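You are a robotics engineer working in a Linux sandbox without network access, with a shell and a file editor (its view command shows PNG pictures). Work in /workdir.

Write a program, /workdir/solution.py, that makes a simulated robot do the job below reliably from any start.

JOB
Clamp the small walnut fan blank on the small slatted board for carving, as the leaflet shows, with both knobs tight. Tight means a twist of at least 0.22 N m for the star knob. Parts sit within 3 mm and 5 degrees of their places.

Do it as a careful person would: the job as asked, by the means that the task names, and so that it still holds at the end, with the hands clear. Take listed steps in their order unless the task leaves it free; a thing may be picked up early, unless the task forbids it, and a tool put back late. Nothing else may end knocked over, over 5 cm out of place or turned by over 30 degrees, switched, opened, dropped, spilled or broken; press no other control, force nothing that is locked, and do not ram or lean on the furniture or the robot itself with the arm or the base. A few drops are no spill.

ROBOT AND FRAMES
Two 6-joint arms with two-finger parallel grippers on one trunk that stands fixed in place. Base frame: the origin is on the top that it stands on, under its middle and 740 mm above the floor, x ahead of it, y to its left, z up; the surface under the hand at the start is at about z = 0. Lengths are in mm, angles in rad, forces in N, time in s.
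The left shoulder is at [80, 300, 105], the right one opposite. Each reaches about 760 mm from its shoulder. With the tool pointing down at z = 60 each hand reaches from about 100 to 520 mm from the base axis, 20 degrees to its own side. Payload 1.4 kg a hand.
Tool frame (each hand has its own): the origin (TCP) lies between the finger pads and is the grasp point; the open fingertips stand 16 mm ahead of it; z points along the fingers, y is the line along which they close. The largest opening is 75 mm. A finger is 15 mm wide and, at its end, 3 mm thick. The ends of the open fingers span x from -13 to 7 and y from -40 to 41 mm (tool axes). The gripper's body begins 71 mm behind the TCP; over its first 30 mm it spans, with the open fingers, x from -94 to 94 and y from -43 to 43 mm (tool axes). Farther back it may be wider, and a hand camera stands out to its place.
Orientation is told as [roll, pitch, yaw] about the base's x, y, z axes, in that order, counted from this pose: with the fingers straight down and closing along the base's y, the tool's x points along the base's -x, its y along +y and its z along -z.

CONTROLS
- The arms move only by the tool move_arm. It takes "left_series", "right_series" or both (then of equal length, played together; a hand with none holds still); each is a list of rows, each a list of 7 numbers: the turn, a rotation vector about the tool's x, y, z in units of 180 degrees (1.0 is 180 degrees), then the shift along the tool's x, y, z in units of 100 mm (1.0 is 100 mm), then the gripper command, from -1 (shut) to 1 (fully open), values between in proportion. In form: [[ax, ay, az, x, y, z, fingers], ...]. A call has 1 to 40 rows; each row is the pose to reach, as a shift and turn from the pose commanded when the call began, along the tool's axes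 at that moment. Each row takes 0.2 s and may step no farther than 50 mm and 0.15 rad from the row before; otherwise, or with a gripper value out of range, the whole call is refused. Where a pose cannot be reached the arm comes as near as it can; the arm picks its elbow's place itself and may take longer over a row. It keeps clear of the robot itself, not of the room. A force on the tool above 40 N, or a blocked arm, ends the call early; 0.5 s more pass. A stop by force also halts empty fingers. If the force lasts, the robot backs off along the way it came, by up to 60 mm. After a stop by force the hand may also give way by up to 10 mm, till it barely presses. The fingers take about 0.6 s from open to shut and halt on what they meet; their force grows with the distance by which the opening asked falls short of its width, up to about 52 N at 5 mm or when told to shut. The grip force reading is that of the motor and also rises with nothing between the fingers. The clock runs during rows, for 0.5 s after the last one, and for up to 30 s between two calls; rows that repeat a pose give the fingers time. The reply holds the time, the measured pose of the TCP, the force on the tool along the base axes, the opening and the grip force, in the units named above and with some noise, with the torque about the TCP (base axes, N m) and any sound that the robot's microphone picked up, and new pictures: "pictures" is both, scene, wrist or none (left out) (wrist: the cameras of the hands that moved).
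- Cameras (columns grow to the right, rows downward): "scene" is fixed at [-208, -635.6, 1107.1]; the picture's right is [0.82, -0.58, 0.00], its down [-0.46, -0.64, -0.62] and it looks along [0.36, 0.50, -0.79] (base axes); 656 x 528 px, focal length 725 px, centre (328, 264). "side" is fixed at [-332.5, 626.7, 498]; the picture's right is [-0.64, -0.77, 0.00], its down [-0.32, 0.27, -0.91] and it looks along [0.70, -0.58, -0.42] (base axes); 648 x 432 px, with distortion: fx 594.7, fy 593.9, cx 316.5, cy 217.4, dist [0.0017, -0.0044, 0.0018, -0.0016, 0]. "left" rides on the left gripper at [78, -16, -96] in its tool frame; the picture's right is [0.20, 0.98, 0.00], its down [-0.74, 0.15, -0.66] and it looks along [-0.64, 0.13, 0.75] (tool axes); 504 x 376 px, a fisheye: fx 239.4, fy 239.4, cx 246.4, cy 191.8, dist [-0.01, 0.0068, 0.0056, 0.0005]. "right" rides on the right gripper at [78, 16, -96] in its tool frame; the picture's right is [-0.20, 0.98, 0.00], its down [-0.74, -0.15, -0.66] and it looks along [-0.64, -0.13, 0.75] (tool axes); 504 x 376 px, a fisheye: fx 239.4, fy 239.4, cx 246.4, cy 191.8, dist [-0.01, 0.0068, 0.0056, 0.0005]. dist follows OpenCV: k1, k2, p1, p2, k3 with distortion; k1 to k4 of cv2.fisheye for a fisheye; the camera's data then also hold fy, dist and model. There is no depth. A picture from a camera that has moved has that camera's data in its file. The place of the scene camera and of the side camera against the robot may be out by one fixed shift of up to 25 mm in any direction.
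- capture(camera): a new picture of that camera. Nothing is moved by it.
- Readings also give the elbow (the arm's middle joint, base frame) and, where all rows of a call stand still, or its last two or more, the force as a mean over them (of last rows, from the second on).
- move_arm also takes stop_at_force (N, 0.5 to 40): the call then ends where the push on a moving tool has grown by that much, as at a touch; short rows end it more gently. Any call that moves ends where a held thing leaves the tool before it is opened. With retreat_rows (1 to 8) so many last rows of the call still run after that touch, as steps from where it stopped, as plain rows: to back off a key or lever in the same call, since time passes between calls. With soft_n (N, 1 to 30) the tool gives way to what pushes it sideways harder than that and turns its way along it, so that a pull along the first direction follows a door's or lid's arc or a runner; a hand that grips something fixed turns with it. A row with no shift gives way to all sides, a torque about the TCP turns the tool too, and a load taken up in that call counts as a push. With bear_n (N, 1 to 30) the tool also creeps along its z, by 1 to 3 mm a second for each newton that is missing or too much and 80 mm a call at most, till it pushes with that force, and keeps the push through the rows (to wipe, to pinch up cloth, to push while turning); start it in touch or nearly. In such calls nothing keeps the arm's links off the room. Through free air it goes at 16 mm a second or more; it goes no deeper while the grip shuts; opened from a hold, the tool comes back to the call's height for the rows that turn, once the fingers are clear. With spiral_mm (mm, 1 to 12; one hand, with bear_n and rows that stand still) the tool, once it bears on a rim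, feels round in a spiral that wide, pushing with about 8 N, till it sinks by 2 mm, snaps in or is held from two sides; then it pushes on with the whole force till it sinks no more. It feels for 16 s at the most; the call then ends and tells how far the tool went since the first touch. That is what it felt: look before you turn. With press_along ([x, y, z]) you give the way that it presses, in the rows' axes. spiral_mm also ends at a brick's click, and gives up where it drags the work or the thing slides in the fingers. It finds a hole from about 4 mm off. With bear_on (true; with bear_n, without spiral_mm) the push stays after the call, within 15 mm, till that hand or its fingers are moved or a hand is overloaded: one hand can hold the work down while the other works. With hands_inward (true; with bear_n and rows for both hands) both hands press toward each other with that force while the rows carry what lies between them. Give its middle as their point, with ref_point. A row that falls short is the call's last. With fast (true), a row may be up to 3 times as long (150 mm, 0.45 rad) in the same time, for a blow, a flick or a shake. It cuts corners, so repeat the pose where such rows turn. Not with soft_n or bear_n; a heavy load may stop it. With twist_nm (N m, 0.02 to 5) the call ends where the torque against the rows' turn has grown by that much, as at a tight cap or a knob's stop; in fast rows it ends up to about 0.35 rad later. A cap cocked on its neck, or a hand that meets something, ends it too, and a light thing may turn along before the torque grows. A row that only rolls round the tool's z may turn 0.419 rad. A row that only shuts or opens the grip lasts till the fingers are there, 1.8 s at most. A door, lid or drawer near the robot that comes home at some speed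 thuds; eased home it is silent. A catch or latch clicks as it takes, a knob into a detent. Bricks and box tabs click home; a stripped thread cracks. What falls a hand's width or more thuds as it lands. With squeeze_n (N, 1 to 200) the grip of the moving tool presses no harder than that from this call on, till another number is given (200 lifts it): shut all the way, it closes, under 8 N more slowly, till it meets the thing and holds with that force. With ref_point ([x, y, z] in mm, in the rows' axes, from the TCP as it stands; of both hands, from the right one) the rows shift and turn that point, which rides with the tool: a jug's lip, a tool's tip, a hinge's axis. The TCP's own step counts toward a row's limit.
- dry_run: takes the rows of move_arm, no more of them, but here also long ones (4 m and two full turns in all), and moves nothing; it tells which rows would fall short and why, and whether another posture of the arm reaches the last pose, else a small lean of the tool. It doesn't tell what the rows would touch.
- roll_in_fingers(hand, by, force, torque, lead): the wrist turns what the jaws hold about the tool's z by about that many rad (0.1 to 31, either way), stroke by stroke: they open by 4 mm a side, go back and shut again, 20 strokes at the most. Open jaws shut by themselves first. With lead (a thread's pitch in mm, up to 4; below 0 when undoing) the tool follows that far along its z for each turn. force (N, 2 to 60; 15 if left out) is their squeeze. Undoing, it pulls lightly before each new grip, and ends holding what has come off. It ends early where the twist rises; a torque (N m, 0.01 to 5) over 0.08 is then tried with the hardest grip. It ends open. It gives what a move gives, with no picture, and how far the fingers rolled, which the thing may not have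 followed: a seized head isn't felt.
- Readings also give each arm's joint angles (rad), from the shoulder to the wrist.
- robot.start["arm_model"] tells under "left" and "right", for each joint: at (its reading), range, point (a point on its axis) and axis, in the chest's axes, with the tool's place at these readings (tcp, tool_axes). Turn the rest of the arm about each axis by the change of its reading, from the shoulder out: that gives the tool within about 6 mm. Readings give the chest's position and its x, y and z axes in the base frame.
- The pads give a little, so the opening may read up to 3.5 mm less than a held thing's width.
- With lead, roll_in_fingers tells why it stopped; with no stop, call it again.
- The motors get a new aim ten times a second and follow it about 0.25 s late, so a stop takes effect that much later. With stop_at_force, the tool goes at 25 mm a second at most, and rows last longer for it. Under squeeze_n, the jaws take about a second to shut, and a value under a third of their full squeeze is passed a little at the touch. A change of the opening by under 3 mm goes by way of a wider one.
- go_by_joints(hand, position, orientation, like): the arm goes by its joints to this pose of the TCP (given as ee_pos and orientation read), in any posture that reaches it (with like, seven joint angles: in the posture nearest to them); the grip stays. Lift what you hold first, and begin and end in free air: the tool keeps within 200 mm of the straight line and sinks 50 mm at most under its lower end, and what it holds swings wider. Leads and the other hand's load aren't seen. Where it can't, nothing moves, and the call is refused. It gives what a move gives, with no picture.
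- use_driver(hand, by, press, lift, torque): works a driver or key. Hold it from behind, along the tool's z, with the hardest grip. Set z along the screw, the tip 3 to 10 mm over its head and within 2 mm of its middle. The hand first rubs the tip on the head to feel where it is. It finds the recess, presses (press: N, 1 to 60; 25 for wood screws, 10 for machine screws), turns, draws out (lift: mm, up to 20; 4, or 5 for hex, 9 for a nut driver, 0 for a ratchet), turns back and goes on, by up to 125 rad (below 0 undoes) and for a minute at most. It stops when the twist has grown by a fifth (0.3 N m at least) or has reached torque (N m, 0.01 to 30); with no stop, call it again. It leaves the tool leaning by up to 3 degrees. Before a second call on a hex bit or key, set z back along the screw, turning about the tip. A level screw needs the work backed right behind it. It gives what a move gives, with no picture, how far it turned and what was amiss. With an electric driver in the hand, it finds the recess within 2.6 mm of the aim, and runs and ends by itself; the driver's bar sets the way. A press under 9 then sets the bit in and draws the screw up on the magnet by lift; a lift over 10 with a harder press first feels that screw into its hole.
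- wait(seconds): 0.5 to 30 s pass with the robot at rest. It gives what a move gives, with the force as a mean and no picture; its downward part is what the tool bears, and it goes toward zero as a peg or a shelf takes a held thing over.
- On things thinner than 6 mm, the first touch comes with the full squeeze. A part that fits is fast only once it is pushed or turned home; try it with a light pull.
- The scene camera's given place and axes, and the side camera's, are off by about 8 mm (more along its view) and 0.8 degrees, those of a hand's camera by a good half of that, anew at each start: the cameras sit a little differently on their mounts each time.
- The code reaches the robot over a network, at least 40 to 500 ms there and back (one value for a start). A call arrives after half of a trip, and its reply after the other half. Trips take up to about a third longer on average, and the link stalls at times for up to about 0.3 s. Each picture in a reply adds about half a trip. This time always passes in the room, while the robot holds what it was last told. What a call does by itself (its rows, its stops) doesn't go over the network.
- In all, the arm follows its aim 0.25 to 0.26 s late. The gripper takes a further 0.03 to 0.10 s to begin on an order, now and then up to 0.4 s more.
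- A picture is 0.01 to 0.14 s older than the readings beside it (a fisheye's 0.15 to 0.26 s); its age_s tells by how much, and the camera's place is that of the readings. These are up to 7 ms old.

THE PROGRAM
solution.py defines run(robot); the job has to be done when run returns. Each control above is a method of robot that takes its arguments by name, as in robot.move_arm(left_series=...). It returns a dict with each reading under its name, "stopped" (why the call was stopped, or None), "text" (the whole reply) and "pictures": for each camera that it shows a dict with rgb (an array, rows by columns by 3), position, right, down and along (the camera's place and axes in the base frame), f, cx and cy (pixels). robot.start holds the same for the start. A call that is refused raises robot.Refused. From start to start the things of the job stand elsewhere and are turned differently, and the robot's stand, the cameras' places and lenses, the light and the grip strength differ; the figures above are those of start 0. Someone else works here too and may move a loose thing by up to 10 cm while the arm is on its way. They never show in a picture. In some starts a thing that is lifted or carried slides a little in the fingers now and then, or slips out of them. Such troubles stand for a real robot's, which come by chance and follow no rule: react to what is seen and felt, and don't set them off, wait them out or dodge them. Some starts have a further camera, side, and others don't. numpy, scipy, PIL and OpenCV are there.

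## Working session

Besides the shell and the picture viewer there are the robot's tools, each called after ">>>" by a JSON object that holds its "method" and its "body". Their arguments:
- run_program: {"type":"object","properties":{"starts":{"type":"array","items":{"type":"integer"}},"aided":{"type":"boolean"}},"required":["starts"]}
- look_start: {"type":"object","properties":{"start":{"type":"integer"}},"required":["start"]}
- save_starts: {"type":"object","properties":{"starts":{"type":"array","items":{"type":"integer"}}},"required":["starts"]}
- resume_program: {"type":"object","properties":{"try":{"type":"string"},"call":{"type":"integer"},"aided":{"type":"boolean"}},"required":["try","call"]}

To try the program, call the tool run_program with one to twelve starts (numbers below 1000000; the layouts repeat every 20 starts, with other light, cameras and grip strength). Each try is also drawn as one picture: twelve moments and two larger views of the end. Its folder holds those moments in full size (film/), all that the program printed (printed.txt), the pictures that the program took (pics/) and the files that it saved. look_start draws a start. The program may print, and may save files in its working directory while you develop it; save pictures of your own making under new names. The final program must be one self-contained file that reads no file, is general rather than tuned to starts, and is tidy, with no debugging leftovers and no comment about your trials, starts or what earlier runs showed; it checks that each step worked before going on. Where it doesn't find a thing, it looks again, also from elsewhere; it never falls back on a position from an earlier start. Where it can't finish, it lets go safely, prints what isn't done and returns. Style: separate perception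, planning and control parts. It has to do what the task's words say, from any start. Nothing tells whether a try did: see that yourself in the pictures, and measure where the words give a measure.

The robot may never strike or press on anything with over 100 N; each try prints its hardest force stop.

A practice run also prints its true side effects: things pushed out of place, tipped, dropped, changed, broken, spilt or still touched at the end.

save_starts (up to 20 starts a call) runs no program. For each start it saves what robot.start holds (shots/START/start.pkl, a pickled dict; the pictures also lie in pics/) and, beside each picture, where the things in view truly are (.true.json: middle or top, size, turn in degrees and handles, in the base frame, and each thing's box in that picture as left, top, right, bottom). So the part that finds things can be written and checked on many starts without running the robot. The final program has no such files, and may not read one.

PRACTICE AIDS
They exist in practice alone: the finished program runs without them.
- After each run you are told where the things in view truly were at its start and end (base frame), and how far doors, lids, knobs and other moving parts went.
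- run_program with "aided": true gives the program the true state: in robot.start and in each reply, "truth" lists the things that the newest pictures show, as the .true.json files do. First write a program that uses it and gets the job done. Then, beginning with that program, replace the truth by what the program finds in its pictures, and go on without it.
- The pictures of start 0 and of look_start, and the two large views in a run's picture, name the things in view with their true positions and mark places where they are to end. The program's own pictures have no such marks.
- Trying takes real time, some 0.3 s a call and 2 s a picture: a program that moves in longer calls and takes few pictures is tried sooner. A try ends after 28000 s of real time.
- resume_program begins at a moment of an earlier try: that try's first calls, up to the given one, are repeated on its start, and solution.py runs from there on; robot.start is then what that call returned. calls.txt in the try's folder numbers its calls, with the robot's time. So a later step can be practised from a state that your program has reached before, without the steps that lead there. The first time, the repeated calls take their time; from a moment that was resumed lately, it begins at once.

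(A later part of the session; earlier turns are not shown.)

>>> {"method": "run_program", "body": {"starts": [9,0,18,5], "aided": true}}

```text
start 9: the program ran to its end; ended at 2207 s after 1184 calls; force stops 1, the hardest at 41 N; side effects: none; picture: runs/012_start9/film.png
truly, at the start (base frame, mm): small slatted board middle [350.0, -70.0, 34.0], turned -90.0 degrees; small walnut fan blank middle [398.0, 220.0, 20.0], turned -90.0 degrees; pine bench dog middle [233.0, 251.0, 19.0], turned 148.0 degrees; pine bench dog middle [226.0, 157.0, 19.0], turned 66.0 degrees; pine bench dog middle [224.0, -107.0, 19.0], turned 112.0 degrees; hold-down clamp middle [465.0, -392.0, 8.0], turned 162.0 degrees; hold-down clamp middle [125.0, -432.0, 8.0], turned 73.0 degrees; star knob middle [257.0, -259.0, 13.0], turned -178.0 degrees; star knob middle [480.0, -310.0, 13.0], turned 143.0 degrees; clamp board middle [340.0, -355.0, 16.0], turned -90.0 degrees; blank board middle [360.0, 220.0, 14.0], turned -90.0 degrees; blue duster middle [284.0, 424.0, 15.0], its own corners [[260.0, 417.0, 6.0], [215.0, 392.0, 1.0], [394.0, 395.0, 1.0], [390.0, 520.0, 1.0]], 35% lying open; yellow duster middle [601.0, 371.0, 17.0], its own corners [[516.0, 401.0, 1.0], [499.0, 363.0, 1.0], [676.0, 367.0, 1.0], [649.0, 438.0, 3.0]], 29% lying open; green t-shirt middle [408.0, -560.0, 44.0], its own corners (two of the hem, then the upper outer ends) [[400.0, -466.0, 3.0], [427.0, -570.0, 2.0], [279.0, -479.0, 12.0], [467.0, -491.0, 1.0]], the middle of its top edge [376.0, -670.0, 4.0], 12% lying open; clamping leaflet middle [582.0, -51.0, 133.0], turned -88.0 degrees; folded green t-shirt middle [474.0, -484.0, -271.0], turned -89.0 degrees
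truly, at the end (base frame, mm): small slatted board middle [350.0, -70.0, 34.0], turned -90.0 degrees; small walnut fan blank middle [345.0, -73.0, 38.0], turned -90.0 degrees; pine bench dog middle [409.0, -71.0, 28.0], turned -12.0 degrees; pine bench dog middle [385.0, 0.0, 28.0], turned -156.0 degrees; pine bench dog middle [385.0, -140.0, 28.0], turned -77.0 degrees; hold-down clamp middle [465.0, -392.0, 8.0], turned 162.0 degrees; hold-down clamp middle [326.0, -177.0, 44.0], turned 90.0 degrees; star knob middle [257.0, -259.0, 13.0], turned -178.0 degrees; star knob middle [480.0, -310.0, 13.0], turned 143.0 degrees; blue duster middle [286.0, 434.0, 14.0], its own corners [[258.0, 426.0, 3.0], [184.0, 394.0, 14.0], [402.0, 396.0, 1.0], [395.0, 519.0, 1.0]], 34% lying open; clamp board middle [340.0, -355.0, 16.0], turned -90.0 degrees; green t-shirt middle [408.0, -560.0, 44.0], its own corners (two of the hem, then the upper outer ends) [[400.0, -466.0, 3.0], [427.0, -570.0, 2.0], [279.0, -479.0, 12.0], [467.0, -491.0, 1.0]], the middle of its top edge [376.0, -670.0, 4.0], 12% lying open; blank board middle [360.0, 220.0, 14.0], turned -90.0 degrees; yellow duster middle [601.0, 371.0, 17.0], its own corners [[516.0, 401.0, 1.0], [499.0, 363.0, 1.0], [676.0, 367.0, 1.0], [649.0, 438.0, 3.0]], 29% lying open
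truly, parts that move: door lever turns from 0 (shut) to 40 (open) degrees: -0 at the start, -0 to -0 on the way, -0 at the end
Setback: the bench dog is not where it was
Setback: the bench dog is not between the fingers as it should be
Setback: the bench dog is not where it was
Setback: the fingers met something beside the bench dog
Setback: the bench dog is not between the fingers as it should be
Setback: stopped in row 10 (left hand): the force on the tool passed its limit at 41 N (the readings are from after the stop); the commanded pose is now the measured one
Setback: no way to get hold of the bench dog
Setback: the fingers met something beside the clamp
Setback: the fingers met something beside the clamp
Setback: the fingers met something beside the clamp
Setback: the fingers met something beside the clamp
Setback: the fingers met something beside the clamp
Setback: the fingers met something beside the clamp
Setback: the fingers met something beside the clamp
Setback: the fingers met something beside the clamp
Setback: the fingers met something beside the clamp
Setback: the fingers met something beside the clamp
Setback: the fingers met something beside the clamp
Setback: the fingers met something beside the clamp
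Setback: the fingers met something beside the clamp
Setback: the fingers met something beside the clamp
Setback: the fingers met something beside the clamp
Setback: the fingers met something beside the clamp
Setback: the fingers met something beside the clamp
Setback: the fingers met something beside the clamp
Not done: clamp not fitted; star knob not fitted; star knob not fitted; star knob not tight; star knob not tight.

start 0: the program ran to its end; ended at 1375 s after 700 calls; force stops 0; side effects: none; picture: runs/012_start0/film.png
truly, at the start (base frame, mm): small slatted board middle [350.0, 30.0, 34.0], turned -90.0 degrees; small walnut fan blank middle [398.0, 320.0, 20.0], turned -90.0 degrees; pine bench dog middle [247.0, 252.0, 19.0], turned 138.0 degrees; pine bench dog middle [194.0, 375.0, 19.0], turned -38.0 degrees; pine bench dog middle [216.0, 134.0, 19.0], turned -46.0 degrees; hold-down clamp middle [400.0, -305.0, 20.0], turned 156.0 degrees; hold-down clamp middle [202.0, -174.0, 8.0], turned 168.0 degrees; star knob middle [233.0, -318.0, 13.0], turned 64.0 degrees; star knob middle [382.0, -228.0, 22.0], turned -114.0 degrees; blank board middle [360.0, 320.0, 14.0], turned -90.0 degrees; clamp board middle [353.0, -259.0, 16.0], turned -92.0 degrees; green t-shirt middle [408.0, -460.0, 44.0], its own corners (two of the hem, then the upper outer ends) [[400.0, -366.0, 3.0], [427.0, -470.0, 2.0], [279.0, -379.0, 12.0], [467.0, -391.0, 1.0]], the middle of its top edge [376.0, -570.0, 4.0], 12% lying open; blue duster middle [284.0, 524.0, 15.0], its own corners [[260.0, 517.0, 6.0], [215.0, 492.0, 1.0], [394.0, 495.0, 1.0], [390.0, 620.0, 1.0]], 35% lying open; yellow duster middle [601.0, 471.0, 17.0], its own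 corners [[516.0, 501.0, 1.0], [499.0, 463.0, 1.0], [676.0, 467.0, 1.0], [649.0, 538.0, 3.0]], 29% lying open; clamping leaflet middle [600.0, 76.0, 133.0], turned -89.0 degrees
truly, at the end (base frame, mm): small slatted board middle [350.0, 30.0, 34.0], turned -90.0 degrees; small walnut fan blank middle [346.0, 28.0, 38.0], turned -90.0 degrees; pine bench dog middle [385.0, -40.0, 28.0], turned 90.0 degrees; pine bench dog middle [408.0, 30.0, 28.0], turned 44.0 degrees; pine bench dog middle [384.0, 99.0, 28.0], turned 25.0 degrees; hold-down clamp middle [400.0, -305.0, 20.0], turned 156.0 degrees; hold-down clamp middle [327.0, -79.0, 44.0], turned 90.0 degrees; star knob middle [233.0, -318.0, 13.0], turned 64.0 degrees; star knob middle [382.0, -228.0, 22.0], turned -114.0 degrees; green t-shirt middle [408.0, -460.0, 44.0], its own corners (two of the hem, then the upper outer ends) [[400.0, -366.0, 3.0], [427.0, -470.0, 2.0], [279.0, -379.0, 12.0], [467.0, -391.0, 1.0]], the middle of its top edge [376.0, -570.0, 4.0], 12% lying open; blank board middle [360.0, 320.0, 14.0], turned -90.0 degrees; blue duster middle [284.0, 524.0, 15.0], its own corners [[260.0, 517.0, 6.0], [215.0, 492.0, 1.0], [394.0, 495.0, 1.0], [390.0, 620.0, 1.0]], 35% lying open; clamp board middle [353.0, -259.0, 16.0], turned -92.0 degrees; yellow duster middle [601.0, 471.0, 17.0], its own corners [[516.0, 501.0, 1.0], [499.0, 463.0, 1.0], [676.0, 467.0, 1.0], [649.0, 538.0, 3.0]], 29% lying open
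Setback: stopped in row 6 (left hand): the held thing left the tool; the commanded pose is now the measured one
Setback: no way to get hold of the clamp
Setback: no way to get hold of the clamp
Setback: no way to get hold of the clamp
Setback: no way to get hold of the clamp
Setback: no way to get hold of the clamp
Setback: no way to get hold of the clamp
Setback: no way to get hold of the clamp
Setback: no way to get hold of the clamp
Setback: no way to get hold of the clamp
Setback: no way to get hold of the clamp
Setback: no way to get hold of the clamp
Setback: no way to get hold of the clamp
Setback: no way to get hold of the clamp
Setback: no way to get hold of the clamp
Setback: no way to get hold of the clamp
Setback: no way to get hold of the clamp
Setback: no way to get hold of the clamp
Setback: no way to get hold of the clamp
Setback: no way to get hold of the clamp
Setback: no way to get hold of the clamp
Setback: no way to get hold of the clamp
Setback: no way to get hold of the clamp
Setback: no way to get hold of the clamp
Setback: no way to get hold of the clamp
Not done: clamp not fitted; star knob not fitted; star knob not fitted; star knob not tight; star knob not tight.

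start 18: the program ran to its end; ended at 1087 s after 628 calls; force stops 0; side effects: none; picture: runs/012_start18/film.png
truly, at the start (base frame, mm): small slatted board middle [326.0, -10.0, 34.0], turned 178.0 degrees; small walnut fan blank middle [398.0, 320.0, 20.0], turned -90.0 degrees; pine bench dog middle [247.0, 356.0, 19.0], turned 41.0 degrees; pine bench dog middle [488.0, 269.0, 19.0], turned -18.0 degrees; pine bench dog middle [390.0, 137.0, 19.0], turned 52.0 degrees; hold-down clamp middle [258.0, -298.0, 13.0], turned -117.0 degrees; hold-down clamp middle [330.0, -254.0, 17.0], turned -89.0 degrees; star knob middle [377.0, -215.0, 22.0], turned -41.0 degrees; star knob middle [210.0, -387.0, 13.0], turned 177.0 degrees; blank board middle [360.0, 320.0, 14.0], turned -90.0 degrees; clamp board middle [340.0, -255.0, 16.0], turned -90.0 degrees; green t-shirt middle [408.0, -460.0, 44.0], its own corners (two of the hem, then the upper outer ends) [[400.0, -366.0, 3.0], [427.0, -470.0, 2.0], [279.0, -379.0, 12.0], [467.0, -391.0, 1.0]], the middle of its top edge [376.0, -570.0, 4.0], 12% lying open; blue duster middle [284.0, 524.0, 15.0], its own corners [[260.0, 517.0, 6.0], [215.0, 492.0, 1.0], [394.0, 495.0, 1.0], [390.0, 620.0, 1.0]], 35% lying open; yellow duster middle [601.0, 471.0, 17.0], its own corners [[516.0, 501.0, 1.0], [499.0, 463.0, 1.0], [676.0, 467.0, 1.0], [649.0, 538.0, 3.0]], 29% lying open; clamping leaflet middle [605.0, 30.0, 133.0], turned -90.0 degrees; folding board middle [440.0, 360.0, -295.0], turned -90.0 degrees
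truly, at the end (base frame, mm): small slatted board middle [325.0, -10.0, 34.0], turned 178.0 degrees; small walnut fan blank middle [324.0, -6.0, 38.0], turned 178.0 degrees; pine bench dog middle [254.0, -42.0, 28.0], turned -76.0 degrees; pine bench dog middle [394.0, -48.0, 28.0], turned -50.0 degrees; pine bench dog middle [323.0, -69.0, 28.0], turned 14.0 degrees; hold-down clamp middle [219.0, 16.0, 44.0], turned -1.0 degrees; hold-down clamp middle [435.0, 9.0, 44.0], turned 178.0 degrees; star knob middle [213.0, 17.0, 74.0], turned -168.0 degrees; star knob middle [439.0, 8.0, 74.0], turned 160.0 degrees; green t-shirt middle [408.0, -460.0, 44.0], its own corners (two of the hem, then the upper outer ends) [[400.0, -366.0, 3.0], [427.0, -470.0, 2.0], [279.0, -379.0, 12.0], [467.0, -391.0, 1.0]], the middle of its top edge [376.0, -570.0, 4.0], 12% lying open; blank board middle [360.0, 320.0, 14.0], turned -90.0 degrees; blue duster middle [284.0, 524.0, 15.0], its own corners [[260.0, 517.0, 6.0], [215.0, 492.0, 1.0], [394.0, 495.0, 1.0], [390.0, 620.0, 1.0]], 35% lying open; clamp board middle [340.0, -255.0, 16.0], turned -90.0 degrees; yellow duster middle [601.0, 471.0, 17.0], its own corners [[516.0, 501.0, 1.0], [499.0, 463.0, 1.0], [676.0, 467.0, 1.0], [649.0, 538.0, 3.0]], 29% lying open
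The blank is clamped and both knobs are tight.

start 5: the program ran to its end; ended at 1331 s after 737 calls; force stops 2, the hardest at 53 N; side effects: none; picture: runs/012_start5/film.png
truly, at the start (base frame, mm): small slatted board middle [350.0, 30.0, 34.0], turned -90.0 degrees; small walnut fan blank middle [398.0, 320.0, 20.0], turned -90.0 degrees; pine bench dog middle [171.0, 218.0, 12.0], turned 138.0 degrees; pine bench dog middle [217.0, 131.0, 19.0], turned -124.0 degrees; pine bench dog middle [214.0, 48.0, 19.0], turned -34.0 degrees; hold-down clamp middle [198.0, -194.0, 8.0], turned -151.0 degrees; hold-down clamp middle [472.0, -114.0, 8.0], turned 97.0 degrees; star knob middle [218.0, -307.0, 13.0], turned 161.0 degrees; star knob middle [401.0, -202.0, 22.0], turned -6.0 degrees; blank board middle [360.0, 320.0, 14.0], turned -90.0 degrees; clamp board middle [356.0, -254.0, 16.0], turned -86.0 degrees; green t-shirt middle [408.0, -460.0, 44.0], its own corners (two of the hem, then the upper outer ends) [[400.0, -366.0, 3.0], [427.0, -470.0, 2.0], [279.0, -379.0, 12.0], [467.0, -391.0, 1.0]], the middle of its top edge [376.0, -570.0, 4.0], 12% lying open; clamping leaflet middle [605.0, 156.0, 133.0], turned -91.0 degrees; blue duster middle [284.0, 524.0, 15.0], its own corners [[260.0, 517.0, 6.0], [215.0, 492.0, 1.0], [394.0, 495.0, 1.0], [390.0, 620.0, 1.0]], 35% lying open; yellow duster middle [601.0, 471.0, 17.0], its own corners [[516.0, 501.0, 1.0], [499.0, 463.0, 1.0], [676.0, 467.0, 1.0], [649.0, 538.0, 3.0]], 29% lying open; folded green t-shirt middle [474.0, -384.0, -271.0], turned -89.0 degrees
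truly, at the end (base frame, mm): small slatted board middle [349.0, 30.0, 34.0], turned -90.0 degrees; small walnut fan blank middle [344.0, 33.0, 38.0], turned -90.0 degrees; pine bench dog middle [384.0, -39.0, 28.0], turned -52.0 degrees; pine bench dog middle [385.0, 99.0, 28.0], turned 135.0 degrees; pine bench dog middle [408.0, 30.0, 28.0], turned -20.0 degrees; hold-down clamp middle [327.0, -77.0, 44.0], turned 91.0 degrees; hold-down clamp middle [327.0, 138.0, 44.0], turned -90.0 degrees; star knob middle [114.0, 72.0, 13.0], turned 120.0 degrees; star knob middle [326.0, -82.0, 74.0], turned -15.0 degrees; green t-shirt middle [408.0, -460.0, 44.0], its own corners (two of the hem, then the upper outer ends) [[400.0, -366.0, 3.0], [427.0, -470.0, 2.0], [279.0, -379.0, 12.0], [467.0, -391.0, 1.0]], the middle of its top edge [376.0, -570.0, 4.0], 12% lying open; clamp board middle [356.0, -254.0, 16.0], turned -86.0 degrees; blank board middle [360.0, 320.0, 14.0], turned -90.0 degrees
Setback: no free way for the left arm
Setback: stopped in row 3 (left hand): the force on the tool passed its limit at 42 N (the readings are from after the stop); the commanded pose is now the measured one
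Setback: the fingers met something beside the star knob
Setback: the fingers met something beside the star knob
Setback: no free way for the left arm
Setback: no free way for the left arm
Setback: stopped in row 5 (left hand): the force on the tool passed its limit at 53 N (the readings are from after the stop); the commanded pose is now the measured one
Setback: no free way for the left arm
Setback: no free way for the left arm
Setback: no free way for the left arm
Setback: no free way for the left arm
Setback: no free way for the left arm
Setback: no free way for the left arm
Setback: no free way for the left arm
Setback: no free way for the left arm
Setback: no free way for the left arm
Setback: no free way for the left arm
Setback: no free way for the left arm
Setback: no free way for the left arm
Setback: no free way for the left arm
Setback: no free way for the left arm
Setback: no free way for the left arm
Setback: no free way for the left arm
Setback: no free way for the left arm
Setback: no free way for the left arm
Setback while withdrawing: no free way for the left arm
Not done: star knob not fitted; star knob not tight.
```

```bash
cd /workdir; cat v/mem.txt | cut -c1-200; echo; grep -v "steer\|anchor\|ident" runs/012_start18/dbg.txt | cut -c1-170 | head -150
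```

```text
329 330 330 578 573 576 616 596 601 973 986 1023 1072 1071 1137 1179 1196 1289 1363 1370 1371 1376 1383 1382 1381 1372 1374 1378 1374 1374 1374 1375 1375 1376 1381 1427 1461 1492 1454 1477 1470 1476 1

80 t137 SURVEY [324.7 -9.2] 177.3 4 ['[399.2 321.8 19.8]', '[247.6 359.4 19.0]', '[489.1 269.9 19.0]', '[390.5 138.1 19.0]', '[328.5 -253.8 16.9]', '[257.5 -299.1 11.0]',
80 t137 PLAN bench dog left goal 2 cost0.9 g [0.0 0.0 37.0] [0.0 0.0 -1.0] w 24 46.0 from [247.6 359.4 19.0] T0 y0 to [253.7 -40.4 28.0] T0 y-167
83 t155   sight bench dog 1 q0.80/42 moved [-1.0 -1.2 -0.1] [246.6 358.1 18.9] T0 y-1 err[-0.4 2.1 -0.1] T0 y41
88 t161   sight bench dog 2 q0.82/88 moved [-0.3 0.1 -0.2] [246.3 358.2 18.7] T0 y-1 err[-0.7 2.2 -0.3] T0 y41
89 t163   gripped F[-1.7 0.1 0.6] w22.2
93 t172   inhand q0.68/16 [0.5 0.2 -0.3 -0.0 0.6 -0.0] [256.2 -38.5 66.2] T0 y-167 err[-0.8 1.5 0.2] T1 y-123
96 t175   inhand q0.70/17 [0.1 0.1 -0.1 0.0 0.1 -0.0] [255.4 -40.0 63.2] T0 y-167 err[-1.6 1.0 0.2] T1 y-123
101 t181     at [-0.2 -0.8 22.4] F[1.6 -2.7 0.8] w22.0
102 t183     at [-0.5 0.3 12.6] F[0.9 -0.3 0.8] w22.0
102 t183     at [-0.5 0.3 12.6] F[0.9 -0.3 0.8] w22.0
103 t185     at [0.1 -0.0 -0.0] F[0.3 -1.5 4.4] w22.0
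103 t185   home True
108 t190   check bench dog 1 q0.72/38 moved [0.3 -0.2 0.4] [254.1 -40.5 28.6] T0 y-166 err[-0.9 1.5 0.6] T0 y-123
108 t190    inplace True [-0.4 0.1 0.6] [0.3 -0.0 16.0]
108 t190 PLAN bench dog left goal 0 cost0.9 g [0.0 0.0 37.0] [0.0 0.0 -1.0] w 24 46.0 from [390.5 138.1 19.0] T0 y-120 to [321.9 -67.6 28.0] T0 y-167
111 t196   sight bench dog 1 q0.65/34 moved [-0.8 1.3 -0.4] [389.7 139.3 18.6] T0 y-119 err[-0.3 2.3 -0.4] T0 y52
116 t201   sight bench dog 2 q0.69/73 moved [-0.1 -0.3 -0.1] [389.6 139.0 18.5] T0 y-118 err[-0.4 2.0 -0.5] T0 y52
117 t203   gripped F[-1.0 1.7 1.5] w22.2
121 t209   inhand q0.58/14 [-0.8 0.1 -0.4 -0.1 0.7 0.0] [321.2 -66.3 65.3] T0 y-167 err[-1.8 0.7 -0.7] T0 y3
124 t212   inhand q0.67/17 [-0.2 0.1 -0.2 0.1 0.5 -0.0] [321.0 -67.4 63.6] T0 y-167 err[-1.0 0.6 -0.4] T0 y2
126 t215     at [0.3 0.7 19.7] F[-1.0 2.6 -0.1] w22.2
127 t217     at [0.8 0.2 11.3] F[0.4 -0.6 1.0] w22.2
127 t217     at [0.8 0.2 11.3] F[0.4 -0.6 1.0] w22.2
128 t219     at [0.7 0.3 -0.3] F[1.3 -1.4 4.4] w22.2
128 t219   home True
133 t224   check bench dog 1 q0.76/41 moved [-0.0 -0.7 0.5] [322.3 -67.1 28.5] T0 y-165 err[-0.7 0.9 0.5] T0 y2
133 t224    inplace True [-0.3 -0.5 0.5] [-0.3 -0.2 16.9]
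133 t224 PLAN bench dog left goal 0 cost1.0 g [1.6 0.0 36.9] [-0.2 0.0 -1.0] w 24 46.0 from [489.1 269.9 19.0] T0 y-114 to [392.5 -47.0 28.0] T0 y-152
136 t230   sight bench dog 1 q0.63/28 moved [-0.9 1.4 -0.6] [488.1 271.4 18.4] T0 y-115 err[0.1 2.4 -0.6] T0 y-18
141 t235   sight bench dog 2 q0.74/70 moved [-0.2 -0.6 -1.2] [487.9 270.8 17.3] T0 y-114 err[-0.1 1.8 -1.7] T0 y-18
142 t237   gripped F[-0.1 -0.8 1.8] w22.4
146 t244   inhand q0.71/13 [-0.1 0.2 -0.2 -0.0 0.5 -0.0] [391.8 -45.9 65.2] T0 y-152 err[-1.2 0.1 -0.8] T0 y-55
149 t247   inhand q0.69/14 [-0.1 0.1 -0.2 0.0 0.6 0.0] [391.7 -46.5 62.6] T0 y-152 err[-1.3 0.5 -1.4] T0 y-55
151 t250     at [0.4 -0.9 23.8] F[0.9 -1.1 0.6] w22.4
152 t251     at [-0.3 1.1 10.0] F[1.8 -4.7 0.9] w22.4
152 t251     at [-0.3 1.1 10.0] F[1.8 -4.7 0.9] w22.4
153 t254     at [0.6 0.4 -0.9] F[0.3 -2.1 3.1] w22.4
153 t254   home True
158 t259   check bench dog 1 q0.78/34 moved [-0.0 -0.7 0.5] [392.6 -46.5 27.7] T0 y-153 err[-1.4 0.5 -0.3] T0 y-55
158 t259    inplace True [-0.0 -0.5 -0.3] [-0.0 0.0 29.0]
158 t259 PLAN fan blank left goal 0 cost1.5 g [-19.9 69.4 20.8] [0.0 0.0 -1.0] w 58 75.0 from [399.2 321.8 19.8] T0 y-90 to [325.0 -4.8 37.8] T0 y177
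161 t270   sight fan blank 1 q0.85/86 moved [-1.9 -0.4 -0.8] [397.3 321.4 19.0] T0 y-90 err[-0.7 1.4 -1.0] T0 y-90
166 t275   sight fan blank 2 q0.81/141 moved [-0.1 -0.2 -0.3] [397.2 321.2 18.8] T0 y-90 err[-0.8 1.2 -1.2] T0 y-90
167 t277   gripped F[0.9 -0.3 1.5] w58.0
171 t285   inhand q0.88/51 [0.3 -0.6 -0.7 0.3 0.4 1.5] [327.3 -4.5 71.4] T0 y176 err[0.3 1.5 -0.6] T0 y177
174 t287   inhand q0.86/50 [0.2 0.1 -0.1 0.2 0.0 0.1] [324.6 -1.5 63.7] T0 y176 err[-0.4 1.5 -0.3] T1 y177
178 t293     at [2.2 1.4 17.1] F[-3.5 3.4 -3.6] w58.0
179 t295     at [2.4 0.9 10.8] F[1.4 -1.1 0.7] w58.0
180 t303   SPIRAL F[3.3 -3.9 3.3] w58.0 ['the left tool went since the first touch: [-0.5, -1.6, -7.7]', 'stopped in row 3 (left hand): it sank and bears again, or is hel
180 t303     at [2.6 0.9 9.0] F[3.3 -3.9 3.3] w58.0
181 t304     at [2.6 0.7 8.0] F[2.1 -4.6 7.7] w58.0
181 t304   home False
181 t304     at [2.5 0.2 8.0] F[2.1 -4.6 7.7] w58.0
186 t310   inhand q0.87/52 [-0.0 -0.1 -0.2 -0.1 -0.5 -0.1] [326.2 -5.1 71.1] T0 y177 err[-0.8 1.9 0.1] T1 y178
189 t313   inhand q0.85/50 [-0.1 0.0 0.1 0.1 0.1 -0.0] [326.3 -2.7 68.6] T0 y177 err[-0.7 1.3 -0.4] T1 y178
200 t327     at [1.0 -1.6 17.9] F[-1.6 2.2 -2.0] w58.0
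201 t328     at [0.5 -0.8 9.7] F[1.2 -0.6 -1.3] w58.0
202 t346   SPIRAL F[0.4 0.9 5.8] w58.0 ['the left tool went since the first touch: [-1.6, 0.5, 0.0]']
202 t346     at [-2.3 -0.1 -1.4] F[0.4 0.9 5.8] w58.0
203 t348     at [-1.3 0.4 -0.1] F[-1.5 -0.1 5.9] w58.0
203 t348   home True
208 t353   check fan blank 1 q0.87/74 moved [0.5 -0.0 0.2] [323.5 -5.0 37.4] T0 y177 err[-0.5 2.0 -0.6] T0 y178
208 t353    inplace True [1.5 0.3 -0.4] [-0.5 0.4 0.1]
209 t355 PLAN clamp right goal 1 cost1.0 g [-13.7 0.0 31.9] [0.2 0.0 -1.0] w 22 44.0 from [257.5 -299.1 11.0] T25 y-117 to [217.8 19.0 43.8] T0 y-2
214 t366   sight clamp 1 q0.87/77 moved [-0.1 -0.3 0.8] [257.4 -299.4 11.8] T26 y-117 err[-0.6 -1.4 -1.2] T26 y-117
219 t371   sight clamp 2 q0.82/145 moved [0.3 0.2 1.5] [257.7 -299.2 13.3] T26 y-117 err[-0.3 -1.2 0.3] T26 y-117
220 t373   gripped F[1.2 0.2 1.7] w21.3
224 t381   inhand q0.86/41 [-0.0 -0.1 -1.1 -0.0 -0.6 -0.2] [217.5 17.7 81.2] T0 y-2 err[-1.5 1.7 1.2] T2 y-3
227 t384   inhand q0.88/42 [0.1 0.0 -0.2 -0.0 -0.0 -0.0] [217.3 20.3 79.0] T0 y-2 err[-1.7 2.3 1.0] T1 y-3
229 t386     at [0.8 -0.0 23.2] F[0.6 -0.1 0.2] w21.3
230 t388     at [1.0 0.1 20.4] F[0.3 2.2 6.9] w21.3
231 t405   SPIRAL F[-1.1 -1.7 7.7] w21.3 ['the right tool went since the first touch: [0.0, -0.7, -0.1]']
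231 t405     at [-0.3 1.5 19.9] F[-1.1 -1.7 7.7] w21.3
231 t405     at [-0.3 1.5 19.9] F[-1.1 -1.7 7.7] w21.3
231 t405   home False
231 t405     at [-0.3 1.5 19.9] F[-1.1 -1.7 7.7] w21.3
236 t411   inhand q0.90/43 [0.2 0.1 -0.2 -0.2 0.1 0.1] [217.4 18.1 79.6] T0 y-3 err[-2.6 2.1 1.6] T1 y-3
239 t414   inhand q0.88/42 [-0.1 -0.0 0.1 0.0 -0.1 -0.0] [218.0 19.0 79.3] T0 y-2 err[-2.0 2.0 1.3] T1 y-3
247 t423     at [-0.0 -0.0 21.4] F[0.5 2.1 0.1] w21.3
248 t425     at [0.0 -0.6 13.4] F[0.7 -0.3 1.3] w21.3
248 t425     at [0.0 -0.6 13.4] F[0.7 -0.3 1.3] w21.3
249 t427     at [-0.4 -0.9 1.3] F[0.2 0.9 5.3] w21.3
249 t427   home True
254 t432   check clamp 1 q0.66/54 moved [-0.3 0.2 0.1] [217.1 18.3 45.5] T0 y-1 err[-1.9 2.3 1.5] T0 y-1
254 t432    inplace True [-0.7 -0.8 1.7] [0.2 0.2 1.4]
255 t434 PLAN clamp right goal 0 cost3.6 g [-25.0 0.0 31.5] [-0.5 0.0 -0.9] w 22 44.0 from [328.5 -253.8 16.9] T18 y-89 to [433.9 8.7 43.8] T0 y177
258 t441   sight clamp 1 q0.75/53 moved [-0.6 -0.6 0.1] [327.9 -254.4 17.0] T18 y-89 err[-2.1 -0.4 0.0] T18 y-89
263 t447   sight clamp 2 q0.66/98 moved [0.1 -0.3 0.1] [328.0 -254.7 17.1] T18 y-89 err[-2.0 -0.7 0.1] T18 y-89
264 t448   gripped F[-1.0 -0.2 0.4] w21.3
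268 t457   inhand q0.78/39 [-0.8 -0.1 -0.6 -0.1 -0.4 -0.1] [435.3 6.8 81.9] T0 y177 err[-0.7 0.8 0.9] T0 y178
271 t460   inhand q0.74/37 [-0.0 -0.1 -0.1 0.3 -0.1 -0.1] [433.1 6.4 76.2] T0 y177 err[-0.9 0.4 1.2] T0 y178
273 t462     at [-0.3 0.0 22.6] F[0.8 0.9 0.0] w21.3
274 t464     at [-0.5 -0.0 11.8] F[-0.8 0.7 -0.2] w21.3
274 t464     at [-0.5 -0.0 11.8] F[-0.8 0.7 -0.2] w21.3
275 t466     at [0.7 0.4 0.8] F[2.8 1.0 5.0] w21.3
275 t466   home True
280 t472   check clamp 1 q0.67/50 moved [0.2 0.9 -0.3] [434.5 9.3 44.8] T0 y177 err[-0.5 0.3 0.8] T0 y178
280 t472    inplace True [-0.5 -0.6 0.9] [-0.4 -0.1 0.3]
289 t493   check fan blank 3 q0.84/228 moved [0.0 -0.1 0.2] [323.5 -5.1 37.6] T0 y177 err[-0.5 0.9 -0.4] T0 y178
289 t493    inplace True [1.4 0.4 -0.2] [-0.1 -0.1 0.6]
289 t493   check bench dog 3 q0.69/66 moved [-1.3 0.4 -1.3] [252.8 -40.1 27.3] T1 y-165 err[-1.2 2.9 -0.7] T0 y-76
289 t493    inplace True [0.9 -0.3 -0.7] [-1.6 0.6 17.1]
289 t493   check bench dog 3 q0.73/68 moved [1.0 -0.7 -0.2] [393.6 -47.2 27.5] T1 y-153 err[-0.4 0.8 -0.5] T0 y-50
289 t493    inplace True [-1.1 0.2 -0.5] [-0.7 1.2 29.6]
289 t493   check bench dog 3 q0.71/89 moved [-1.1 -0.6 -1.4] [321.2 -67.7 27.1] T1 y-167 err[-0.8 1.3 -0.9] T0 y14
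289 t493    inplace True [0.7 0.2 -0.9] [-1.0 -0.0 15.5]
289 t493   check clamp 3 q0.63/151 moved [0.8 0.3 -1.9] [435.3 9.6 42.8] T0 y177 err[0.3 0.6 -1.2] T0 y178
289 t493    inplace True [-1.3 -1.0 -1.0] [-0.3 0.1 -0.1]
289 t493   check clamp 3 q0.63/130 moved [1.7 -0.0 -2.3] [218.7 18.3 43.2] T0 y-1 err[-0.3 2.3 -0.8] T0 y-1
289 t493    inplace True [1.0 -0.7 -0.7] [-0.3 0.2 1.3]
289 t493 PLAN star knob right goal 1 cost0.5 g [-0.7 0.0 23.4] [0.2 0.0 -1.0] w 32 54.0 from [376.5 -215.3 22.1] T0 y78 to [212.8 19.2 73.8] T0 y-2
292 t502   sight star knob 1 q0.79/56 moved [-0.1 -1.1 -0.0] [376.4 -216.4 22.1] T0 y78 err[-0.6 -1.4 0.1] T0 y-41
297 t508   sight star knob 2 q0.67/98 moved [-0.1 0.6 -0.5] [376.3 -215.9 21.5] T0 y78 err[-0.7 -0.9 -0.5] T0 y-41
298 t509   gripped F[-2.2 0.3 0.8] w31.2
302 t517   inhand q0.64/24 [-1.1 -0.1 -0.4 0.1 0.3 -0.0] [214.4 17.9 109.7] T0 y176 err[-0.6 0.9 0.7] T0 y57
305 t520   inhand q0.59/22 [0.2 -0.0 -0.2 0.1 -0.1 -0.1] [214.5 17.6 96.4] T0 y176 err[-0.5 1.6 0.4] T1 y57
312 t534     at [-1.9 0.9 7.0] F[-0.1 -2.2 1.1] w31.2
313 t536     at [-1.0 -0.8 7.4] F[-2.5 -3.4 -4.5] w31.2
314 t538   thread True 230
319 t544   check star knob 1 q0.87/64 moved [-0.5 1.0 1.1] [211.9 19.9 81.8] T0 y-52 err[-1.1 2.9 1.8] T0 y-172
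319 t544    inplace True [0.9 -0.6 8.0] [-0.2 0.2 130.0]
319 t544 STROKE left 240 [0.0 0.0 23.5] [0.0 0.0 -1.0]
323 t554   sight star knob 1 q0.88/60 moved [0.1 -0.8 -0.3] [212.0 19.1 81.5] T0 y8 err[-1.0 2.1 1.5] T0 y-172
328 t559   sight star knob 2 q0.84/108 moved [0.2 0.0 -0.3] [212.2 19.1 81.3] T0 y7 err[-0.8 2.1 1.3] T0 y-172
329 t561   gripped F[-0.3 1.2 0.8] w31.2
336 t572    wind 195 False 17 8 8 5 11 4 9 5
347 t593    wind 240 False -4 6 7 11 9 7 9 3 12
358 t616    wind 240 False -4 9 8 8 10 11 6 5 5
369 t638    wind 240 False -3 6 6 3 5 7 9 4 6
380 t661    wind 240 False -6 2 6 2 11 9 7 7 9
391 t683    wind 240 False -2 10 8 7 11 6 8 6 9
402 t705    wind 240 False -3 7 2 3 11 10 8 9 12
413 t726    wind 166 True -7 6 9 4 6 33 45 76
417 t730   check star knob 1 q0.85/58 moved [0.1 0.2 0.9] [213.0 19.6 74.7] T0 y-108 err[-0.0 2.6 0.7] T0 y-168
417 t730    inplace True [-0.2 -0.4 0.9] [0.4 -0.8 74.4]
417 t730 PLAN star knob right goal 0 cost2.9 g [-3.1 0.0 28.0] [0.3 0.0 -0.9] w 32 54.0 from [209.2 -389.3 8.8] T1 y-122 to [438.9 8.4 73.8] T0 y57
421 t742   sight star knob 1 q0.68/50 moved [-1.0 0.0 1.2] [208.1 -389.3 10.0] T1 y-122 err[-1.9 -2.3 -3.0] T0 y177
426 t747   sight star knob 2 q0.79/119 moved [0.5 0.4 2.0] [208.7 -388.8 11.9] T0 y-123 err[-1.3 -1.8 -1.1] T0 y177
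427 t749   gripped F[-0.5 -0.3 0.0] w31.2
431 t761   inhand q0.64/25 [-0.6 -0.2 -0.6 0.1 -0.4 -0.1] [442.1 7.4 110.9] T1 y86 err[0.1 1.4 -0.1] T1 y27
434 t764   inhand q0.61/24 [0.2 -0.0 -0.3 0.1 -0.1 -0.1] [438.8 5.6 93.4] T0 y87 err[-0.2 0.6 -0.6] T1 y27
438 t772     at [0.9 -1.1 6.8] F[6.7 5.7 2.9] w31.2
439 t774     at [0.4 -1.0 6.8] F[-3.5 -4.4 -6.7] w31.2
440 t775   thread True 95
445 t780   check star knob 1 q0.84/63 moved [-1.1 0.5 0.5] [438.3 7.9 80.8] T0 y-7 err[-0.7 -0.1 -0.2] T0 y-67
445 t780    inplace True [0.5 0.5 7.0] [-0.5 -0.0 174.8]
446 t782 STROKE left 120 [-1.4 0.0 23.3] [0.3 0.0 -0.9]
450 t791   sight star knob 1 q0.85/65 moved [-0.1 0.4 0.1] [438.3 8.3 81.0] T0 y-8 err[-0.7 0.3 -0.0] T0 y-67
455 t796   sight star knob 2 q0.71/109 moved [-0.1 0.1 0.4] [438.1 8.4 81.4] T0 y-8 err[-0.9 0.4 0.4] T0 y-67
456 t798   gripped F[1.0 0.1 0.2] w31.2
```

```bash
cd /workdir
grep "wind" runs/012_start18/dbg.txt | tail -8;  grep "wind" runs/012_start5/dbg.txt | tail -2; echo; grep -n "PLAN\|MISHAP\|FOUND\|home\|thread\|SPIRAL" runs/012_start5/dbg.txt | cut -c1-190 | head -44
```

```text
544 t942    wind 120 False -2 30 15 13 37 13 28
555 t959    wind 120 False -3 27 18 24 31 37 25 9 12
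565 t975    wind 120 False -6 23 16 30 31 16 44 19
575 t991    wind 120 False 0 23 20 15 17 21 23 23
585 t1007    wind 120 False -2 26 12 22 19 47 1 -5
593 t1021    wind 120 False -6 20 19 21 6 5
606 t1040    wind 120 False -7 14 23 27 25 28 41 42 25 15 32
613 t1052    wind 38 True -6 76 70
599 t1093    wind 240 False 0 9 10 8 8 11 9 7 1
609 t1114    wind 180 True 0 10 8 9 8 18 81

17:80 t137 PLAN bench dog left goal 1 cost0.9 g [0.0 0.0 37.0] [0.0 0.0 -1.0] w 24 46.0 from [216.8 131.3 19.0] T0 y-25 to [384.7 99.0 28.0] T0 y-135
35:100 t183   home True
39:105 t189 PLAN bench dog left goal 0 cost0.9 g [0.0 0.0 37.0] [0.0 0.0 -1.0] w 24 46.0 from [213.8 48.0 19.0] T0 y-162 to [408.5 29.5 28.0] T0 y-150
59:128 t220   home True
70:190 t313 FOUND bench dog [171.1 218.9 12.0] T90 y-76 err[0.1 0.9 -0.0] T90 y138
72:190 t313 PLAN bench dog left goal None cost8.6 g [-9.0 0.0 28.0] [1.0 0.0 -0.0] w 24 46.0 from [171.1 218.9 12.0] T90 y-76 to [110.0 70.0 12.0] T89 y-30
88:209 t350 MISHAP no free way for the left arm
97:266 t437 FOUND bench dog [111.2 117.1 12.0] T90 y-30 err[-1.8 0.1 0.0] T90 y-128
99:266 t437 PLAN bench dog right goal 0 cost3.8 g [-10.4 0.0 38.0] [0.9 0.0 -0.5] w 24 46.0 from [111.2 117.1 12.0] T90 y-30 to [384.4 -40.0 28.0] T0 y119
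119:294 t506   SPIRAL F[2.0 -1.4 8.4] w22.2 ['the right tool went since the first touch: [-0.1, -0.2, -0.4]']
122:295 t507   home True
130:311 t536 PLAN fan blank left goal 0 cost1.8 g [-29.3 65.9 20.8] [0.0 0.0 -1.0] w 58 75.0 from [398.9 320.4 19.8] T0 y-90 to [345.6 29.6 37.8] T0 y-90
134:317 t548 MISHAP stopped in row 3 (left hand): the force on the tool passed its limit at 42 N (the readings are from after the stop); the commanded pose is now the measured one
145:331 t577 FOUND fan blank [398.2 320.5 19.8] T0 y-90 err[0.2 0.5 -0.2] T0 y-90
147:331 t577 PLAN fan blank left goal 0 cost2.9 g [19.9 69.4 20.8] [0.0 0.0 -1.0] w 58 75.0 from [398.2 320.5 19.8] T0 y-90 to [345.6 29.6 37.8] T0 y-90
180:353 t626   SPIRAL F[2.1 -1.6 4.9] w57.9 ['the left tool went since the first touch: [0.0, 1.7, -0.6]', 'stops so far: 1, the hardest at 42 N']
184:354 t627   home True
204:369 t656 PLAN clamp right goal 1 cost1.2 g [-4.5 0.0 35.8] [0.5 0.0 -0.9] w 22 44.0 from [197.7 -195.0 7.9] T18 y-150 to [326.8 -78.6 43.8] T0 y89
249:396 t701   home True
257:401 t706 PLAN clamp right goal None cost5.9 g [-3.1 0.0 36.5] [0.3 0.0 -0.9] w 22 44.0 from [473.2 -115.1 7.9] T18 y97 to [180.0 -50.0 7.9] T18 y180
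294:431 t766 FOUND clamp [179.9 -50.3 7.9] T18 y-179 err[-0.1 -0.3 -0.1] T18 y-180
296:431 t766 PLAN clamp left goal 0 cost0.9 g [-13.7 0.0 31.9] [0.2 0.0 -1.0] w 22 44.0 from [179.9 -50.3 7.9] T18 y-179 to [327.2 137.8 43.8] T0 y-90
331:452 t806   home True
360:466 t834 PLAN star knob right goal 1 cost0.5 g [-0.7 0.0 23.4] [0.2 0.0 -1.0] w 32 54.0 from [401.9 -203.5 22.1] T0 y53 to [326.8 -83.6 73.8] T0 y89
367:471 t849 MISHAP the fingers met something beside the star knob
378:484 t872 FOUND star knob [401.8 -203.4 22.1] T0 y-5 err[0.8 -1.4 0.1] T0 y-6
381:484 t872 PLAN star knob right goal 1 cost0.5 g [-0.7 0.0 23.4] [0.2 0.0 -1.0] w 32 54.0 from [401.8 -203.4 22.1] T0 y-65 to [326.8 -83.6 73.8] T0 y89
425:512 t922   thread True 230
545:613 t1118 PLAN star knob right goal None cost13.8 g [0.0 6.0 -5.4] [0.0 -0.5 0.9] w 18.2 40.2 from [218.1 -308.5 13.1] T180 y-18 to [180.0 -50.0 18.3] T100 y-150
581:643 t1185 FOUND star knob [177.9 -50.2 16.4] T90 y31 err[-0.1 -0.2 0.4] T90 y30
583:643 t1185 PLAN star knob left goal None cost6.7 g [0.0 -6.9 25.3] [0.0 0.8 -0.6] w 36.6 58.6 from [177.9 -50.2 16.4] T90 y31 to [110.0 70.0 15.2] T16 y119
619:674 t1242 FOUND star knob [113.5 71.8 13.1] T0 y0 err[-0.5 -0.2 0.1] T0 y120
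621:674 t1242 PLAN star knob left goal 0 cost0.5 g [0.0 0.0 23.5] [0.0 0.0 -1.0] w 32 54.0 from [113.5 71.8 13.1] T0 y-60 to [327.2 142.8 73.8] T0 y-90
627:678 t1248 MISHAP the fingers met something beside the star knob
628:678 t1248 MISHAP no free way for the left arm
672:735 t1324 MISHAP no free way for the left arm
676:737 t1331 MISHAP stopped in row 5 (left hand): the force on the tool passed its limit at 53 N (the readings are from after the stop); the commanded pose is now the measured one
678:737 t1331 MISHAP no free way for the left arm
680:737 t1331 MISHAP no free way for the left arm
682:737 t1331 MISHAP no free way for the left arm
684:737 t1331 MISHAP no free way for the left arm
686:737 t1331 MISHAP no free way for the left arm
688:737 t1331 MISHAP no free way for the left arm
690:737 t1331 MISHAP no free way for the left arm
```

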